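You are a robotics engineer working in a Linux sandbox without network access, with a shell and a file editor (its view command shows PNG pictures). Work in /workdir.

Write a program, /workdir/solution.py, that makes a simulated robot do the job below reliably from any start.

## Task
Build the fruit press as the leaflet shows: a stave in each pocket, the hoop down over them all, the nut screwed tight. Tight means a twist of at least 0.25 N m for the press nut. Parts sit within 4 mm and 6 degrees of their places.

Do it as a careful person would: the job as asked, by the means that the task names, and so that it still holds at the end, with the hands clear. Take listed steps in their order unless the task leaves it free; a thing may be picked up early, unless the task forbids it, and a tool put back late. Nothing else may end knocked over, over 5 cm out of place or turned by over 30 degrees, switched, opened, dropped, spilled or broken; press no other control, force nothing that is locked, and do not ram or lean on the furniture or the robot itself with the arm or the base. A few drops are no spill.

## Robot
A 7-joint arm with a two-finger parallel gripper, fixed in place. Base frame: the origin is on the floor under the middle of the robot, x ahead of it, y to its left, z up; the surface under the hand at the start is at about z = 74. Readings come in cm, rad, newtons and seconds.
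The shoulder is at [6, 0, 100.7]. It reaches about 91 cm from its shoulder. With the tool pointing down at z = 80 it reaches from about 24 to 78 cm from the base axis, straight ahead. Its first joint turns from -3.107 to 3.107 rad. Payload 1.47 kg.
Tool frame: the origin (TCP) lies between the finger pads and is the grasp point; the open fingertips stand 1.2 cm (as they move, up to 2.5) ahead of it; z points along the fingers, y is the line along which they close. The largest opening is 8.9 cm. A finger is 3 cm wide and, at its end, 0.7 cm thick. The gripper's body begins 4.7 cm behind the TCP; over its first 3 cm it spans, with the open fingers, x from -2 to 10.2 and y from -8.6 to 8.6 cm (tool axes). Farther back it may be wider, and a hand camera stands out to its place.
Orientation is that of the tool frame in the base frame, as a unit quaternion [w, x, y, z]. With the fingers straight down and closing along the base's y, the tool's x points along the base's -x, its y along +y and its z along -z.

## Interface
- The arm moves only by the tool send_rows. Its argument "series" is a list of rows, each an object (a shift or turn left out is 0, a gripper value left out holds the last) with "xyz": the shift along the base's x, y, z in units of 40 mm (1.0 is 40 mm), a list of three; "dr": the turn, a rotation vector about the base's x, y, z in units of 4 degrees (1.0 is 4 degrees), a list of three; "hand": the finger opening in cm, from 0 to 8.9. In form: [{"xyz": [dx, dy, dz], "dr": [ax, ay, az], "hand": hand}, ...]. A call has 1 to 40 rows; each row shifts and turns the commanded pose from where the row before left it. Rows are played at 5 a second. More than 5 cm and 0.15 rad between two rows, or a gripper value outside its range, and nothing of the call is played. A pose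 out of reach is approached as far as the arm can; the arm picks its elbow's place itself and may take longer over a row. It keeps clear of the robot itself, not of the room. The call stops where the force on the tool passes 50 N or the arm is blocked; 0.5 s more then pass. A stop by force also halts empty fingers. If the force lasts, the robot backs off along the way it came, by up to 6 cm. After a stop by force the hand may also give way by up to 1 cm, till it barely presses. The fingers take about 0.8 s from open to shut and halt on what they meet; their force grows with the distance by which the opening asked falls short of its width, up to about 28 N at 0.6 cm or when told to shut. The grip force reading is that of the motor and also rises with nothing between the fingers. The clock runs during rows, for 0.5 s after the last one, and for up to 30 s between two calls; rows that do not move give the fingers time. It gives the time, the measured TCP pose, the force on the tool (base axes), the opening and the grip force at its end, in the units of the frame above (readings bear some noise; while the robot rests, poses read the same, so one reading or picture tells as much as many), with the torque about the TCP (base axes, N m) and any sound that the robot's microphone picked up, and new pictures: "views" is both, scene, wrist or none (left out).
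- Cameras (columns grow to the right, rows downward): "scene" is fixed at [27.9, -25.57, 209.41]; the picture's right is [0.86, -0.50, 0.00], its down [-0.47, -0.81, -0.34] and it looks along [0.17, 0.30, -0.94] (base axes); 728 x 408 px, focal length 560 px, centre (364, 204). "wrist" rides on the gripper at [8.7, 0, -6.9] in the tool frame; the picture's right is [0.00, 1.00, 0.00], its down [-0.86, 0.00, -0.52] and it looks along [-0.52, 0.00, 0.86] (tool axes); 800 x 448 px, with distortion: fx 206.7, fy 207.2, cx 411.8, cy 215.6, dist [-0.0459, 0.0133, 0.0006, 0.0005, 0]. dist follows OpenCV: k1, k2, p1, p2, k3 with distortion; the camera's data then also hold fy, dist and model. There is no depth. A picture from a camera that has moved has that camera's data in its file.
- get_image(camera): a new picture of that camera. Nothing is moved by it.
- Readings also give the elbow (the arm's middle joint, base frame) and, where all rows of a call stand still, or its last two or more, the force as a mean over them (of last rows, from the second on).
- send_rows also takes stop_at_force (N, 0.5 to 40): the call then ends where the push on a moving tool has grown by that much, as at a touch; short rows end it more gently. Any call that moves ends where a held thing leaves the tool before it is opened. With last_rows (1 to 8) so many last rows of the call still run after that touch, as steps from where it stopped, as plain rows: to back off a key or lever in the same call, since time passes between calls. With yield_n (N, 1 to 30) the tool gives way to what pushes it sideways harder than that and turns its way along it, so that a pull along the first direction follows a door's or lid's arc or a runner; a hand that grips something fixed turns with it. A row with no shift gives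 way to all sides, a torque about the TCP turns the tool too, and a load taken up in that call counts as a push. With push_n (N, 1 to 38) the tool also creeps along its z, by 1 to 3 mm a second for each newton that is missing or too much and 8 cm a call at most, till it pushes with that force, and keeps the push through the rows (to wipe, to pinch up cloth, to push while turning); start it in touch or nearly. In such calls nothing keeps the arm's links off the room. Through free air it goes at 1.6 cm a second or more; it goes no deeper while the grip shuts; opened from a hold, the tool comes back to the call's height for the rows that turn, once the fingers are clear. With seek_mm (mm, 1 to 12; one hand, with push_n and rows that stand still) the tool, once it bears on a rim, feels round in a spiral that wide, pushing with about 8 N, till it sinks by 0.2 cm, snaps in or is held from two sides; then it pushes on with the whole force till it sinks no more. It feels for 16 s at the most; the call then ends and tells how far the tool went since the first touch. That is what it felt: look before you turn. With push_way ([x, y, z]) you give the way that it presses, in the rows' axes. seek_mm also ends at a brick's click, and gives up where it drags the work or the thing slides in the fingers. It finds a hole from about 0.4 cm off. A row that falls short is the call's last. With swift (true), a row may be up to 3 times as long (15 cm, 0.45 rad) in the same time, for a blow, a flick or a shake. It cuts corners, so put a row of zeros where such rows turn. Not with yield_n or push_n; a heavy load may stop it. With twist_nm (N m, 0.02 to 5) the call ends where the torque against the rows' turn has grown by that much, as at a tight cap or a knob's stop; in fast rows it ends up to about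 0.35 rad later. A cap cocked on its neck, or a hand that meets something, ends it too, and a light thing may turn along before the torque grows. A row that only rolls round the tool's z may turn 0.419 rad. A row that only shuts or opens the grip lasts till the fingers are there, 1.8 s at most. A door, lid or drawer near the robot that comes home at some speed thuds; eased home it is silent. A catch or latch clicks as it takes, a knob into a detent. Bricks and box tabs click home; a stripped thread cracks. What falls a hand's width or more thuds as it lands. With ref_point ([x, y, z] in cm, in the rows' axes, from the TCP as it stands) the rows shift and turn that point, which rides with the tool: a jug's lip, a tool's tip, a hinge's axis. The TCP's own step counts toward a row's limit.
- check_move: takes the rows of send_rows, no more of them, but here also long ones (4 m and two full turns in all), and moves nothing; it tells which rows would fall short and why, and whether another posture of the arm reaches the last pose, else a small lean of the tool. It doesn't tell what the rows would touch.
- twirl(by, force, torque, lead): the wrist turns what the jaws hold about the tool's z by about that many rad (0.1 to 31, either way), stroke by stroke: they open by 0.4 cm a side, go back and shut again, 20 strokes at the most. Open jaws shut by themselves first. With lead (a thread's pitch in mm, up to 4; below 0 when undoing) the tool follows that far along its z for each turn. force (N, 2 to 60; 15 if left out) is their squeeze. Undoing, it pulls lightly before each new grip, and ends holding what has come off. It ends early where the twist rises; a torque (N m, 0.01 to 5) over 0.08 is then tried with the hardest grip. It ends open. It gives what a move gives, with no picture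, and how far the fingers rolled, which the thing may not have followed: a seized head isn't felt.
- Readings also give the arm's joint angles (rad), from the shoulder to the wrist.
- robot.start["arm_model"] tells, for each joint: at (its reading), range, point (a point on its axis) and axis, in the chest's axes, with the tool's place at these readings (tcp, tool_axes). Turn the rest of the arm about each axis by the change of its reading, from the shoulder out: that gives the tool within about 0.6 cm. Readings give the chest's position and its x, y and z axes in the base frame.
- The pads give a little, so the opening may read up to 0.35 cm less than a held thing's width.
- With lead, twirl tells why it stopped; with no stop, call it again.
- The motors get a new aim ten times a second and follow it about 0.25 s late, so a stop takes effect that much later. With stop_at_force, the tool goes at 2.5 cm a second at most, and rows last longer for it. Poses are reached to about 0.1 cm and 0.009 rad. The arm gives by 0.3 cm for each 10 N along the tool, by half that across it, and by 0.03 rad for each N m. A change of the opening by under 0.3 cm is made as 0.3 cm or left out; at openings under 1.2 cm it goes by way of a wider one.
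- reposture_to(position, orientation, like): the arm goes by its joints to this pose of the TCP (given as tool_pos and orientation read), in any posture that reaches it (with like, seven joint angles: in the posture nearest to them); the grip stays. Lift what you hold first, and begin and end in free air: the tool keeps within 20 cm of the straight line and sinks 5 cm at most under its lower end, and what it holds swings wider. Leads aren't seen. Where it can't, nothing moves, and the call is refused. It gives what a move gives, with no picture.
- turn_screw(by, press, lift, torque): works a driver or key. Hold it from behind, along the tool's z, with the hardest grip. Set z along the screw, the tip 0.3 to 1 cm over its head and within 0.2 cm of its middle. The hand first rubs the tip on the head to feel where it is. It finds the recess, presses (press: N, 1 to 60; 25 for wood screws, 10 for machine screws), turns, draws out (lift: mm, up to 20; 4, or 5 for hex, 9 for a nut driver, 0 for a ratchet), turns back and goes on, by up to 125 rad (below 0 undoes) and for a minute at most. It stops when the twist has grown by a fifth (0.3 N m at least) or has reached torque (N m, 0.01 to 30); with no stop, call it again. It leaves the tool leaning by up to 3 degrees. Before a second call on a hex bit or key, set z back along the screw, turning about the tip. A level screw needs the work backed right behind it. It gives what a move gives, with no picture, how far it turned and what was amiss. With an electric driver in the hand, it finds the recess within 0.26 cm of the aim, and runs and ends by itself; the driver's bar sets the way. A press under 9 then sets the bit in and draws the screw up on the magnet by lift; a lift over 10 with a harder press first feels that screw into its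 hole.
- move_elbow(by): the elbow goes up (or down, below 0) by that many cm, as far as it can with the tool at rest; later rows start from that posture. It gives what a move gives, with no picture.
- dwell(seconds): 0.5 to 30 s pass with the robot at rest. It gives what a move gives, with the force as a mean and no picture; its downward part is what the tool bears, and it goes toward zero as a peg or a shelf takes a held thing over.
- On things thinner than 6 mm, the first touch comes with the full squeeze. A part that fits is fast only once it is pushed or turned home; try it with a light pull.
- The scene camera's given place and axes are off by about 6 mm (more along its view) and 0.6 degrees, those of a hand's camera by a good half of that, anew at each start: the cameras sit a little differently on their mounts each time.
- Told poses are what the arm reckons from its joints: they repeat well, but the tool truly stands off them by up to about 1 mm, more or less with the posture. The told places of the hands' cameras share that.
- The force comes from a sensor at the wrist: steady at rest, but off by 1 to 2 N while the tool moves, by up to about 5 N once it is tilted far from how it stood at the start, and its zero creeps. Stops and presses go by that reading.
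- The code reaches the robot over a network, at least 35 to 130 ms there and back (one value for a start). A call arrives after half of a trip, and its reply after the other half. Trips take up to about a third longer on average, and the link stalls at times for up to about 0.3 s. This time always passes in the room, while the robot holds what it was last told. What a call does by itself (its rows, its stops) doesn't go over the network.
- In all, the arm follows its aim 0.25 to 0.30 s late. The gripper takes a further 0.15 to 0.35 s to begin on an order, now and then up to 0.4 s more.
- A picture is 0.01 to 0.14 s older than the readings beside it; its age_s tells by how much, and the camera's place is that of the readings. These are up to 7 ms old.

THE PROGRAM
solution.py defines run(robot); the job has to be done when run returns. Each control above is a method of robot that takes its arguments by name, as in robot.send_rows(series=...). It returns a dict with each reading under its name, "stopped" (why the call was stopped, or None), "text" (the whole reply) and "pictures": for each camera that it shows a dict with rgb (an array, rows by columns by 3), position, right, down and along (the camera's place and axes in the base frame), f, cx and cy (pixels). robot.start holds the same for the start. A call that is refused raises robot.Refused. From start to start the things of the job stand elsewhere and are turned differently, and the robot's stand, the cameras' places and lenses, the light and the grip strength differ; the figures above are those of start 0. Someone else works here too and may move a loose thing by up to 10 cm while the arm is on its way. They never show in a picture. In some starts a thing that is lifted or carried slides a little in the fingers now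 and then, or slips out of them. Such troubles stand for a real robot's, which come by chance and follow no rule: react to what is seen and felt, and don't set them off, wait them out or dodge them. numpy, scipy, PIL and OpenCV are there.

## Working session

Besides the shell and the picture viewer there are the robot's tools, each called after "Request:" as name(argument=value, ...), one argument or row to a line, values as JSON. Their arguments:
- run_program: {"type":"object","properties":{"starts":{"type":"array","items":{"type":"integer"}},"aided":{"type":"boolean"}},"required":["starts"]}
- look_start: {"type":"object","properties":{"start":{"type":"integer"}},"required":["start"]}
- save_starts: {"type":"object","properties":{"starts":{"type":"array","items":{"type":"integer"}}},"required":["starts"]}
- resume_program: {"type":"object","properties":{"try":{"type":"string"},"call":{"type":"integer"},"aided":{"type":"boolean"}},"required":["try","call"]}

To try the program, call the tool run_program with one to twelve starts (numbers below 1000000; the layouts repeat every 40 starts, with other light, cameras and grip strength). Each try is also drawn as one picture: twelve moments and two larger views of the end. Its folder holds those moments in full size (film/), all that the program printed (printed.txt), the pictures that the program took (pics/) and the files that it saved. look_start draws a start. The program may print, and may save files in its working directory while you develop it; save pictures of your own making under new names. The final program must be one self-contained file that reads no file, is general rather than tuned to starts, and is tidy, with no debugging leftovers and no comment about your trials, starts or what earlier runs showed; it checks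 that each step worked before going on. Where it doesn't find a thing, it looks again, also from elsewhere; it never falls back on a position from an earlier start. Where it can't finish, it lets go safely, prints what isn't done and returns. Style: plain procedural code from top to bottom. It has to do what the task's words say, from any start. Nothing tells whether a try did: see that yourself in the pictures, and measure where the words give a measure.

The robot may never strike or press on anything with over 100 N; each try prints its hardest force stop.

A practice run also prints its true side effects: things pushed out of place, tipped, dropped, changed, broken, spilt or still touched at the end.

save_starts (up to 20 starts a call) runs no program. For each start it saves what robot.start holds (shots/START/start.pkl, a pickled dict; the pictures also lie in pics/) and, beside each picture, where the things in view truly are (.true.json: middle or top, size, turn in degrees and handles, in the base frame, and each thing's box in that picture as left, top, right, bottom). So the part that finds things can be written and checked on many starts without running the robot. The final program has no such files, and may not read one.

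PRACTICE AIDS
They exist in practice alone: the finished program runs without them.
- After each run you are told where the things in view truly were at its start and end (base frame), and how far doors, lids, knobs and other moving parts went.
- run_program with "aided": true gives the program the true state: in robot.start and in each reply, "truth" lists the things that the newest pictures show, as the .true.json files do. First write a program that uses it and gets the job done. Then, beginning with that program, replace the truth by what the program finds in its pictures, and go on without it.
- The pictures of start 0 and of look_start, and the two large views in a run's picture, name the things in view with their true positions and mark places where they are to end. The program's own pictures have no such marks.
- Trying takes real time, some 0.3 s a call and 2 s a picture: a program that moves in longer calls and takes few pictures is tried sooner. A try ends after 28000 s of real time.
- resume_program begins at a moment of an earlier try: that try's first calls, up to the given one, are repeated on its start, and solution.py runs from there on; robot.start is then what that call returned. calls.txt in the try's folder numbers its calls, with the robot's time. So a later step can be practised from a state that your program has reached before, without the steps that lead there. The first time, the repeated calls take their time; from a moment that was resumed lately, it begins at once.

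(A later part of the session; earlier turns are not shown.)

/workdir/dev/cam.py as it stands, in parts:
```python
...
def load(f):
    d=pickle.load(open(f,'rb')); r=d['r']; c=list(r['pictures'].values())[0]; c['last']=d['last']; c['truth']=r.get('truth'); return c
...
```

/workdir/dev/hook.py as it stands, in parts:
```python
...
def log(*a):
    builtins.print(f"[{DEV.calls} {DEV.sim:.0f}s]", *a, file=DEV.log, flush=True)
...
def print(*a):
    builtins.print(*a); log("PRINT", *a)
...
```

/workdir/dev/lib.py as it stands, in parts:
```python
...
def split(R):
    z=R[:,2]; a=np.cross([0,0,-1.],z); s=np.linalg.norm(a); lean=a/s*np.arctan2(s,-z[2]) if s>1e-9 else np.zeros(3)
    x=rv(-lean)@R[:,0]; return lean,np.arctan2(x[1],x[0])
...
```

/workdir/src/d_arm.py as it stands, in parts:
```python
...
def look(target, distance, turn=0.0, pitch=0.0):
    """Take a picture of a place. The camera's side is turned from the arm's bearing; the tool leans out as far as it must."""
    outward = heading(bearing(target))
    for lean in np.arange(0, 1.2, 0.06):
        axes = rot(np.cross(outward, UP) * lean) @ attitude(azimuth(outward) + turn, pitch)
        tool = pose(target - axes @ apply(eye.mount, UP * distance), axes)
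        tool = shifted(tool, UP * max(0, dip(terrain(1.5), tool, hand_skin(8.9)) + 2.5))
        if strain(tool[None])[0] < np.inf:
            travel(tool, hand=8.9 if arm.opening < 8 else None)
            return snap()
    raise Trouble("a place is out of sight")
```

Request:
run_program(
  starts=[2,6,9,14,30,33],
  aided=true,
)

```text
start 2: the program ran to its end; ended at 40 s after 16 calls; force stops 0; side effects: none; picture: runs/014_start2/film.png
truly, at the start (base frame, cm): press pan middle [49.1, 12.7, 81.3], turned 31.0 degrees; stave middle [28.1, 32.4, 78.8], turned 46.0 degrees; stave middle [31.3, 35.7, 78.8], turned 46.0 degrees; stave middle [34.4, 38.9, 78.8], turned 46.0 degrees; stave middle [32.7, 28.0, 78.8], turned 46.0 degrees; stave middle [35.9, 31.2, 78.8], turned 46.0 degrees; stave middle [39.0, 34.4, 78.8], turned 46.0 degrees; stave middle [37.3, 23.5, 78.8], turned 46.0 degrees; stave middle [40.4, 26.7, 78.8], turned 46.0 degrees; stave middle [43.6, 29.9, 78.8], turned 46.0 degrees; stave middle [42.2, 37.6, 78.8], turned 46.0 degrees; basket hoop middle [87.4, -0.9, 75.9], turned 145.0 degrees; strainer disc middle [73.9, 9.5, 75.7], turned 10.0 degrees; pressing plate middle [77.4, -11.5, 77.1], turned -46.0 degrees; spacer block middle [57.6, -11.4, 76.2], turned -21.0 degrees; thrust washer middle [65.2, -12.8, 75.4], turned -46.0 degrees
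truly, at the end (base frame, cm): press pan middle [49.1, 12.7, 81.3], turned 31.0 degrees; stave middle [28.1, 32.4, 78.8], turned 46.0 degrees; stave middle [31.3, 35.7, 78.8], turned 46.0 degrees; stave middle [34.4, 38.9, 78.8], turned 46.0 degrees; stave middle [32.7, 28.0, 78.8], turned 46.0 degrees; stave middle [35.9, 31.2, 78.8], turned 46.0 degrees; stave middle [39.0, 34.4, 78.8], turned 46.0 degrees; stave middle [40.4, 26.7, 78.8], turned 46.0 degrees; stave middle [43.6, 29.9, 78.8], turned 46.0 degrees; stave middle [42.2, 37.6, 78.8], turned 46.0 degrees; basket hoop middle [87.4, -0.9, 75.9], turned 145.0 degrees; strainer disc middle [73.9, 9.5, 75.7], turned 10.0 degrees; pressing plate middle [77.4, -11.5, 77.1], turned -46.0 degrees; spacer block middle [57.6, -11.4, 76.2], turned -21.0 degrees; thrust washer middle [65.2, -12.8, 75.4], turned -46.0 degrees; press nut middle [69.6, -24.1, 75.6], turned -92.0 degrees
tion.py", line 813, in run
    try: _run(Spy(robot))
         ~~~~^^^^^^^^^^^^
  File "solution.py", line 774, in run
    survey()
    ~~~~~~^^
  File "solution.py", line 740, in survey
    find("rack", RACK, centre, views, 45)
    ~~~~^^^^^^^^^^^^^^^^^^^^^^^^^^^^^^^^^
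  File "solution.py", line 689, in find
    if guess is not None and inspect(name, kind, guess):
                             ~~~~~~~^^^^^^^^^^^^^^^^^^^
  File "solution.py", line 670, in inspect
    thing.views = glance(middle, 31)
                  ~~~~~~^^^^^^^^^^^^
  File "solution.py", line 662, in glance
    return [look(place - 12 * heading(bearing(place)), distance, pitch=0.55), look(place, distance, pitch=0.3)]
            ~~~~^^^^^^^^^^^^^^^^^^^^^^^^^^^^^^^^^^^^^^^^^^^^^^^^^^^^^^^^^^^^
  File "solution.py", line 596, in look
    raise Trouble("a place is out of sight")
<run_path>.Trouble: a place is out of sight

sim 39.9 calls 16 pics 7 real 141

start 6: the program ran to its end; ended at 167 s after 50 calls; force stops 0; side effects: none; picture: runs/014_start6/film.png
truly, at the start (base frame, cm): press pan middle [58.4, 18.3, 81.3], turned 31.0 degrees; stave middle [35.3, 38.8, 78.8], turned 44.0 degrees; stave middle [38.5, 41.9, 78.8], turned 44.0 degrees; stave middle [41.8, 45.0, 78.8], turned 44.0 degrees; stave middle [39.7, 34.2, 78.8], turned 44.0 degrees; stave middle [42.9, 37.3, 78.8], turned 44.0 degrees; stave middle [46.2, 40.4, 78.8], turned 44.0 degrees; stave middle [44.1, 29.6, 78.8], turned 44.0 degrees; stave middle [47.3, 32.7, 78.8], turned 44.0 degrees; stave middle [50.6, 35.8, 78.8], turned 44.0 degrees; stave middle [49.5, 43.5, 78.8], turned 44.0 degrees; basket hoop middle [91.6, 7.1, 75.9], turned -43.0 degrees; strainer disc middle [79.7, 1.0, 75.7], turned -43.0 degrees; pressing plate middle [88.6, -7.3, 77.1], turned -43.0 degrees; spacer block middle [68.8, -0.1, 76.1], turned -117.0 degrees; thrust washer middle [74.6, -6.3, 75.4], turned 41.0 degrees
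truly, at the end (base frame, cm): press pan middle [58.4, 18.3, 81.3], turned 31.0 degrees; stave middle [35.3, 38.8, 78.8], turned 44.0 degrees; stave middle [38.5, 41.9, 78.8], turned 44.0 degrees; stave middle [41.8, 45.0, 78.8], turned 44.0 degrees; stave middle [39.7, 34.2, 78.8], turned 44.0 degrees; stave middle [42.9, 37.3, 78.8], turned 44.0 degrees; stave middle [46.2, 40.4, 78.8], turned 44.0 degrees; stave middle [44.1, 29.6, 78.8], turned 44.0 degrees; stave middle [47.3, 32.7, 78.8], turned 44.0 degrees; stave middle [50.6, 35.8, 78.8], turned 44.0 degrees; stave middle [49.5, 43.5, 78.8], turned 44.0 degrees; basket hoop middle [91.6, 7.1, 75.9], turned -43.0 degrees; strainer disc middle [79.7, 1.0, 75.7], turned -43.0 degrees; pressing plate middle [88.6, -7.3, 77.1], turned -43.0 degrees; spacer block middle [68.8, -0.1, 76.1], turned -117.0 degrees; thrust washer middle [74.6, -6.3, 75.4], turned 41.0 degrees
sim 167.1 calls 50 pics 23 real 256

start 9: the program ran to its end; ended at 166 s after 50 calls; force stops 0; side effects: none; picture: runs/014_start9/film.png
truly, at the start (base frame, cm): press pan middle [54.6, 30.3, 81.3], turned -133.0 degrees; stave middle [21.9, 49.5, 78.8], turned 35.0 degrees; stave middle [25.6, 52.1, 78.8], turned 35.0 degrees; stave middle [29.3, 54.7, 78.8], turned 35.0 degrees; stave middle [25.6, 44.3, 78.8], turned 35.0 degrees; stave middle [29.3, 46.9, 78.8], turned 35.0 degrees; stave middle [33.0, 49.5, 78.8], turned 35.0 degrees; stave middle [29.3, 39.0, 78.8], turned 35.0 degrees; stave middle [33.0, 41.6, 78.8], turned 35.0 degrees; stave middle [36.7, 44.2, 78.8], turned 35.0 degrees; stave middle [36.7, 52.0, 78.8], turned 35.0 degrees; basket hoop middle [81.2, 18.1, 75.9], turned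 -46.0 degrees; strainer disc middle [68.9, 12.5, 75.7], turned -46.0 degrees; pressing plate middle [77.4, 3.8, 77.1], turned -46.0 degrees; spacer block middle [58.2, 11.4, 76.2], turned 67.0 degrees; thrust washer middle [87.7, 6.5, 75.4], turned 137.0 degrees
truly, at the end (base frame, cm): press pan middle [54.6, 30.3, 81.3], turned -133.0 degrees; stave middle [21.9, 49.5, 78.8], turned 35.0 degrees; stave middle [25.6, 52.1, 78.8], turned 35.0 degrees; stave middle [29.3, 54.7, 78.8], turned 35.0 degrees; stave middle [25.6, 44.3, 78.8], turned 35.0 degrees; stave middle [29.3, 46.9, 78.8], turned 35.0 degrees; stave middle [33.0, 49.5, 78.8], turned 35.0 degrees; stave middle [29.3, 39.0, 78.8], turned 35.0 degrees; stave middle [33.0, 41.6, 78.8], turned 35.0 degrees; stave middle [36.7, 44.2, 78.8], turned 35.0 degrees; stave middle [36.7, 52.0, 78.8], turned 35.0 degrees; basket hoop middle [81.2, 18.1, 75.9], turned -46.0 degrees; strainer disc middle [68.9, 12.5, 75.7], turned -46.0 degrees; pressing plate middle [77.4, 3.8, 77.1], turned -46.0 degrees; spacer block middle [58.2, 11.4, 76.2], turned 67.0 degrees; thrust washer middle [87.7, 6.5, 75.4], turned 137.0 degrees
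sim 166.1 calls 50 pics 23 real 255

start 14: the program ran to its end; ended at 42 s after 16 calls; force stops 0; side effects: none; picture: runs/014_start14/film.png
truly, at the start (base frame, cm): press pan middle [49.5, -26.0, 81.3], turned 78.0 degrees; stave middle [33.1, 8.4, 78.8], turned -1.0 degrees; stave middle [37.6, 8.3, 78.8], turned -1.0 degrees; stave middle [42.1, 8.2, 78.8], turned -1.0 degrees; stave middle [33.0, 2.0, 78.8], turned -1.0 degrees; stave middle [37.5, 1.9, 78.8], turned -1.0 degrees; stave middle [42.0, 1.8, 78.8], turned -1.0 degrees; stave middle [32.9, -4.4, 78.8], turned -1.0 degrees; stave middle [37.4, -4.5, 78.8], turned -1.0 degrees; stave middle [41.9, -4.6, 78.8], turned -1.0 degrees; stave middle [46.5, 1.7, 78.8], turned -1.0 degrees; basket hoop middle [54.7, -50.2, 75.9], turned -87.0 degrees; strainer disc middle [41.9, -46.2, 75.7], turned -87.0 degrees; pressing plate middle [41.3, -64.5, 77.1], turned 162.0 degrees; spacer block middle [31.6, -39.9, 76.2], turned -84.0 degrees; thrust washer middle [31.7, -47.0, 75.4], turned -100.0 degrees
truly, at the end (base frame, cm): press pan middle [49.5, -26.0, 81.3], turned 78.0 degrees; stave middle [33.1, 8.4, 78.8], turned -1.0 degrees; stave middle [37.6, 8.3, 78.8], turned -1.0 degrees; stave middle [42.1, 8.2, 78.8], turned -1.0 degrees; stave middle [33.0, 2.0, 78.8], turned -1.0 degrees; stave middle [37.5, 1.9, 78.8], turned -1.0 degrees; stave middle [32.9, -4.4, 78.8], turned -1.0 degrees; stave middle [37.4, -4.5, 78.8], turned -1.0 degrees; stave middle [46.5, 1.7, 78.8], turned -1.0 degrees; basket hoop middle [54.7, -50.2, 75.9], turned -87.0 degrees; strainer disc middle [41.9, -46.2, 75.7], turned -87.0 degrees; pressing plate middle [41.3, -64.5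, 77.1], turned 162.0 degrees; spacer block middle [31.6, -39.9, 76.2], turned -84.0 degrees; thrust washer middle [31.7, -47.0, 75.4], turned -100.0 degrees; press nut middle [29.7, -59.4, 76.2], turned -78.0 degrees; press leaflet middle [76.7, -23.8, 87.3], turned -96.0 degrees
tion.py", line 813, in run
    try: _run(Spy(robot))
         ~~~~^^^^^^^^^^^^
  File "solution.py", line 774, in run
    survey()
    ~~~~~~^^
  File "solution.py", line 740, in survey
    find("rack", RACK, centre, views, 45)
    ~~~~^^^^^^^^^^^^^^^^^^^^^^^^^^^^^^^^^
  File "solution.py", line 689, in find
    if guess is not None and inspect(name, kind, guess):
                             ~~~~~~~^^^^^^^^^^^^^^^^^^^
  File "solution.py", line 670, in inspect
    thing.views = glance(middle, 31)
                  ~~~~~~^^^^^^^^^^^^
  File "solution.py", line 662, in glance
    return [look(place - 12 * heading(bearing(place)), distance, pitch=0.55), look(place, distance, pitch=0.3)]
            ~~~~^^^^^^^^^^^^^^^^^^^^^^^^^^^^^^^^^^^^^^^^^^^^^^^^^^^^^^^^^^^^
  File "solution.py", line 596, in look
    raise Trouble("a place is out of sight")
<run_path>.Trouble: a place is out of sight

sim 41.7 calls 16 pics 7 real 147

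start 30: the program ran to its end; ended at 41 s after 16 calls; force stops 0; side effects: none; picture: runs/014_start30/film.png
truly, at the start (base frame, cm): press pan middle [40.0, -31.7, 81.3], turned -33.0 degrees; stave middle [35.7, 4.7, 78.8], turned -6.0 degrees; stave middle [40.2, 4.2, 78.8], turned -6.0 degrees; stave middle [44.7, 3.8, 78.8], turned -6.0 degrees; stave middle [35.1, -1.7, 78.8], turned -6.0 degrees; stave middle [39.6, -2.1, 78.8], turned -6.0 degrees; stave middle [44.1, -2.6, 78.8], turned -6.0 degrees; stave middle [34.5, -8.1, 78.8], turned -6.0 degrees; stave middle [39.0, -8.5, 78.8], turned -6.0 degrees; stave middle [43.4, -8.9, 78.8], turned -6.0 degrees; stave middle [48.5, -3.0, 78.8], turned -6.0 degrees; basket hoop middle [54.9, -59.7, 75.9], turned -85.0 degrees; strainer disc middle [41.9, -56.2, 75.7], turned -85.0 degrees; pressing plate middle [43.0, -68.4, 77.1], turned -85.0 degrees; spacer block middle [32.2, -54.8, 76.6], turned -85.0 degrees; thrust washer middle [33.3, -62.6, 75.4], turned 59.0 degrees
truly, at the end (base frame, cm): press pan middle [40.0, -31.7, 81.3], turned -33.0 degrees; stave middle [35.7, 4.7, 78.8], turned -6.0 degrees; stave middle [40.2, 4.2, 78.8], turned -6.0 degrees; stave middle [44.7, 3.8, 78.8], turned -6.0 degrees; stave middle [35.1, -1.7, 78.8], turned -6.0 degrees; stave middle [39.6, -2.1, 78.8], turned -6.0 degrees; stave middle [44.1, -2.6, 78.8], turned -6.0 degrees; stave middle [34.5, -8.1, 78.8], turned -6.0 degrees; stave middle [39.0, -8.5, 78.8], turned -6.0 degrees; stave middle [43.4, -8.9, 78.8], turned -6.0 degrees; stave middle [48.5, -3.0, 78.8], turned -6.0 degrees; basket hoop middle [54.9, -59.7, 75.9], turned -85.0 degrees; strainer disc middle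 [41.9, -56.2, 75.7], turned -85.0 degrees; pressing plate middle [43.0, -68.4, 77.1], turned -85.0 degrees; spacer block middle [32.2, -54.8, 76.6], turned -85.0 degrees; thrust washer middle [33.3, -62.6, 75.4], turned 59.0 degrees
tion.py", line 813, in run
    try: _run(Spy(robot))
         ~~~~^^^^^^^^^^^^
  File "solution.py", line 774, in run
    survey()
    ~~~~~~^^
  File "solution.py", line 740, in survey
    find("rack", RACK, centre, views, 45)
    ~~~~^^^^^^^^^^^^^^^^^^^^^^^^^^^^^^^^^
  File "solution.py", line 689, in find
    if guess is not None and inspect(name, kind, guess):
                             ~~~~~~~^^^^^^^^^^^^^^^^^^^
  File "solution.py", line 670, in inspect
    thing.views = glance(middle, 31)
                  ~~~~~~^^^^^^^^^^^^
  File "solution.py", line 662, in glance
    return [look(place - 12 * heading(bearing(place)), distance, pitch=0.55), look(place, distance, pitch=0.3)]
            ~~~~^^^^^^^^^^^^^^^^^^^^^^^^^^^^^^^^^^^^^^^^^^^^^^^^^^^^^^^^^^^^
  File "solution.py", line 596, in look
    raise Trouble("a place is out of sight")
<run_path>.Trouble: a place is out of sight

sim 41.3 calls 16 pics 7 real 145

start 33: the program ran to its end; ended at 41 s after 16 calls; force stops 0; side effects: none; picture: runs/014_start33/film.png
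truly, at the start (base frame, cm): press pan middle [46.5, -26.3, 81.3], turned 179.0 degrees; stave middle [39.3, 9.8, 78.8], turned -25.0 degrees; stave middle [43.4, 8.0, 78.8], turned -25.0 degrees; stave middle [47.5, 6.1, 78.8], turned -25.0 degrees; stave middle [36.6, 4.0, 78.8], turned -25.0 degrees; stave middle [40.7, 2.2, 78.8], turned -25.0 degrees; stave middle [44.8, 0.3, 78.8], turned -25.0 degrees; stave middle [33.9, -1.8, 78.8], turned -25.0 degrees; stave middle [38.0, -3.7, 78.8], turned -25.0 degrees; stave middle [42.1, -5.5, 78.8], turned -25.0 degrees; stave middle [48.9, -1.6, 78.8], turned -25.0 degrees; basket hoop middle [54.7, -53.2, 75.9], turned -91.0 degrees; strainer disc middle [40.9, -44.2, 75.7], turned -39.0 degrees; pressing plate middle [40.7, -66.7, 77.1], turned 177.0 degrees; spacer block middle [40.9, -56.5, 76.6], turned 17.0 degrees; thrust washer middle [29.1, -46.1, 75.3], turned -93.0 degrees
truly, at the end (base frame, cm): press pan middle [46.5, -26.3, 81.3], turned 179.0 degrees; stave middle [39.3, 9.8, 78.8], turned -25.0 degrees; stave middle [43.4, 8.0, 78.8], turned -25.0 degrees; stave middle [47.5, 6.1, 78.8], turned -25.0 degrees; stave middle [36.6, 4.0, 78.8], turned -25.0 degrees; stave middle [40.7, 2.2, 78.8], turned -25.0 degrees; stave middle [44.8, 0.3, 78.8], turned -25.0 degrees; stave middle [33.9, -1.8, 78.8], turned -25.0 degrees; stave middle [38.0, -3.7, 78.8], turned -25.0 degrees; stave middle [42.1, -5.5, 78.8], turned -25.0 degrees; stave middle [48.9, -1.6, 78.8], turned -25.0 degrees; basket hoop middle [54.7, -53.2, 75.9], turned -91.0 degrees; strainer disc middle [40.9, -44.2, 75.7], turned -39.0 degrees; pressing plate middle [40.7, -66.7, 77.1], turned 177.0 degrees; spacer block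 middle [40.9, -56.5, 76.6], turned 17.0 degrees; thrust washer middle [29.1, -46.1, 75.3], turned -93.0 degrees
tion.py", line 813, in run
    try: _run(Spy(robot))
         ~~~~^^^^^^^^^^^^
  File "solution.py", line 774, in run
    survey()
    ~~~~~~^^
  File "solution.py", line 740, in survey
    find("rack", RACK, centre, views, 45)
    ~~~~^^^^^^^^^^^^^^^^^^^^^^^^^^^^^^^^^
  File "solution.py", line 689, in find
    if guess is not None and inspect(name, kind, guess):
                             ~~~~~~~^^^^^^^^^^^^^^^^^^^
  File "solution.py", line 670, in inspect
    thing.views = glance(middle, 31)
                  ~~~~~~^^^^^^^^^^^^
  File "solution.py", line 662, in glance
    return [look(place - 12 * heading(bearing(place)), distance, pitch=0.55), look(place, distance, pitch=0.3)]
            ~~~~^^^^^^^^^^^^^^^^^^^^^^^^^^^^^^^^^^^^^^^^^^^^^^^^^^^^^^^^^^^^
  File "solution.py", line 596, in look
    raise Trouble("a place is out of sight")
<run_path>.Trouble: a place is out of sight

sim 41.4 calls 16 pics 7 real 148
```

```bash
cd /workdir; python3 - <<'E'
s=open('src/d_arm.py').read()
s=s.replace("for lean in np.arange(0, 1.2, 0.06):","for lean in sorted(np.arange(-0.9, 1.2, 0.06), key=abs):").replace("the tool leans out as far as it must","the tool leans as far as it must")
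open('src/d_arm.py','w').write(s)
E
cat > dev/cmp.py <<'E'
import sys,glob,pickle,re,numpy as np
N={'pan':'press pan','hoop':'basket hoop','plate':'pressing plate','strainer':'strainer disc','nut':'press nut','spacer':'spacer block','washer':'thrust washer'}
for d in sys.argv[1:]:
    T={}
    for f in sorted(glob.glob(d+'/v*.pkl')):
        for t in pickle.load(open(f,'rb'))['truth'] or []: T[t['name']]=t
    L=open(d+'/log.txt').read().split('\n'); print(d); last=None
    for l in L:
        if ' fit ' in l: last=l.split()[-1]
        m=re.search(r'(INSPECT|FOUND) (\w+) (.*)',l)
        if m and m[2] in N and (m[1]=='INSPECT' or m[2]=='pan'):
            t=T.get(N[m[2]]); print('  ',m[2],m[3],last,t and (t['centre'],t['yaw'],t['tilt']))
E
python3 dev/cmp.py runs/014_start6 runs/014_start9; grep -E "fit (PAN|RACK|TRAY) [126]" runs/014_start6/log.txt | awk '{print $4,$5,$NF}' | tr '\n' ';'; tail -4 runs/014_start6/log.txt | cut -c1-900; grep send_rows runs/014_start6/log.txt | sed -n '3,8p' | cut -c1-170
```

```text
runs/014_start6
   pan [57.95 18.94 73.99 30.8   0.06] 0.35 ([58.4, 18.3, 81.3], 31.0, 0)
   hoop [ 91.58   7.04  75.   136.98   0.02] 0.93 ([91.6, 7.1, 75.9], -43.0, 0)
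   plate [88.51 -7.31 75.    0.29  0.01] 0.89 ([88.6, -7.3, 77.1], -43.0, 0)
   strainer [79.63  1.02 75.    0.08  0.  ] 0.81 ([79.7, 1.0, 75.7], -43.0, 0)
   nut [ 76.7  -16.97  75.38 -42.64  86.78] 0.73 None
   spacer [69.09 -0.47 74.52  1.22 18.02] 0.83 ([68.8, -0.1, 76.1], -117.0, 18)
   washer [74.57 -6.31 75.    1.64  0.  ] 0.9 ([74.6, -6.3, 75.4], 41.0, 0)
runs/014_start9
   pan [  55.19   29.76   74.03 -132.87    0.04] 0.3 ([54.6, 30.3, 81.3], -133.0, 0)
   hoop [ 81.16  18.07  75.04 134.29   0.01] 0.91 ([81.2, 18.1, 75.9], -46.0, 0)
   plate [77.44  3.88 75.    0.04  0.01] 0.8 ([77.4, 3.8, 77.1], -46.0, 0)
   strainer [68.92 12.56 75.    0.15  0.  ] 0.74 ([68.9, 12.5, 75.7], -46.0, 0)
   nut [67.56 -2.77 75.01 46.17  0.  ] 0.77 None
   spacer [58.62 10.93 74.69  2.09 22.42] 0.77 ([58.2, 11.4, 76.2], 67.0, 22)
   washer [87.78  6.54 74.85 -1.55  7.88] 0.89 ([87.7, 6.5, 75.4], 137.0, 0)
PAN 1 0.82;PAN 1 0.82;PAN 1 0.82;PAN 1 0.82;PAN 1 0.48;PAN 1 0.24;PAN 1 0.24;PAN 1 0.26;PAN 1 0.26;PAN 1 0.25;PAN 1 0.24;PAN 1 0.28;PAN 1 0.93;PAN 6 0.91;RACK 2 0.81;RACK 2 0.81;RACK 2 0.7;RACK 2 0.57;RACK 2 0.6;RACK 2 0.6;RACK 2 0.64;RACK 2 0.47;RACK 2 0.64;RACK 2 0.48;RACK 2 0.64;RACK 2 0.54;RACK 2 0.75;TRAY 2 0.74;TRAY 2 0.71;TRAY 2 0.74;TRAY 2 0.67;TRAY 2 0.45;TRAY 2 0.53;TRAY 2 0.53;TRAY 2 0.46;TRAY 2 0.41;TRAY 2 0.48;TRAY 2 0.45;TRAY 2 0.45;TRAY 2 0.75;[48 167s]     fit WASHER 2 [74.58 -6.34 75.    1.65  0.  ] -> [74.57 -6.31 75.    1.64  0.  ] 0.9
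[48 167s] INSPECT washer [74.57 -6.31 75.    1.64  0.  ]
[49 167s] {'stopped': None, 'text': 'would fall short: row 1, 2 (row 1: the arm is stretched; short by 27.8 cm and 0.0 rad; another posture of the arm reaches the last pose)', 'would fall short': 'row 1, 2 (row 1: the arm is stretched; short by 27.8 cm and 0.0 rad; another posture of the arm reaches the last pose)', 'truth': [{'name': 'press pan', 'centre': [58.4, 18.3, 81.3], 'size': [17.4, 19.0, 14.6], 'yaw': 31.0, 'tilt': 0, 'foot_top_z': [74.0, 88.5]}, {'name': 'stave', 'centre': [35.3, 38.8, 78.8], 'size': [1.0, 2.6, 7.6], 'yaw': 44.0, 'tilt': 0, 'foot_top_z': [75.0, 82.6]}, {'name': 'stave', 'centre': [38.5, 41.9, 78.8], 'size': [1.0, 2.6, 7.6], 'yaw': 44.0, 'tilt': 0, 'foot_top_z': [75.0, 82.6]}, {'name': 'stave', 'centre': [41.8, 45.0, 78.8], 'size': [1.0, 2.6, 7.6], 'yaw': 44.0, 'tilt': 0, 'foot_top_z': [75.0, 82.6]}, {'name': 'stave', 'centre': [39.7, 34.2, 78.8], 'size': [1.0,
[50 167s] {'stopped': None, 'text': 'every row is in reach', 'every row is in reach': '', 'truth': [{'name': 'press pan', 'centre': [58.4, 18.3, 81.3], 'size': [17.4, 19.0, 14.6], 'yaw': 31.0, 'tilt': 0, 'foot_top_z': [74.0, 88.5]}, {'name': 'stave', 'centre': [35.3, 38.8, 78.8], 'size': [1.0, 2.6, 7.6], 'yaw': 44.0, 'tilt': 0, 'foot_top_z': [75.0, 82.6]}, {'name': 'stave', 'centre': [38.5, 41.9, 78.8], 'size': [1.0, 2.6, 7.6], 'yaw': 44.0, 'tilt': 0, 'foot_top_z': [75.0, 82.6]}, {'name': 'stave', 'centre': [41.8, 45.0, 78.8], 'size': [1.0, 2.6, 7.6], 'yaw': 44.0, 'tilt': 0, 'foot_top_z': [75.0, 82.6]}, {'name': 'stave', 'centre': [39.7, 34.2, 78.8], 'size': [1.0, 2.6, 7.6], 'yaw': 44.0, 'tilt': 0, 'foot_top_z': [75.0, 82.6]}, {'name': 'stave', 'centre': [42.9, 37.3, 78.8], 'size': [1.0, 2.6, 7.6], 'yaw': 44.0, 'tilt': 0, 'foot_top_z':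 [75.0, 82.6]}, {'name': 'stave', 'centre': [46.2, 40
[5 16s]   send_rows 26  [57.25, 15.97, 91.58] F [0.0, 0.2, -0.1] T [-0.02, 0.0, 0.0] w 8.87 J [ 0.1  0.3  0.3  1.8 -0.1  1.   2.2] 
[7 19s]   send_rows 14  [61.22, 11.24, 89.17] F [0.0, -0.1, 0.0] T [0.0, 0.01, -0.01] w 8.87 J [-0.2  0.5  0.4  1.7  0.2  1.1  1.2] 
[9 25s]   send_rows 24  [54.72, 17.75, 91.49] F [0.2, 0.3, -0.6] T [-0.02, -0.02, -0.01] w 8.87 J [-0.2 -0.   0.6  2.5  0.1  0.1 -0.1] 
[11 30s]   send_rows 24  [55.64, 27.45, 89.1] F [0.1, 0.2, -0.1] T [-0.04, 0.02, 0.0] w 8.87 J [ 0.1  0.6  0.7  1.6 -0.7  1.3 -0.9] 
[13 34s]   send_rows 12  [55.96, 22.03, 91.57] F [0.2, 0.1, 0.1] T [-0.02, 0.03, 0.0] w 8.87 J [-0.4  0.5  0.9  1.8 -0.4  1.1 -1.7] 
[15 40s]   send_rows 27  [54.72, 17.78, 97.42] F [0.1, 0.1, -0.8] T [-0.01, -0.05, -0.01] w 8.87 J [-0.5 -0.2  0.8  2.4  0.3  0.4 -0.3] 
```

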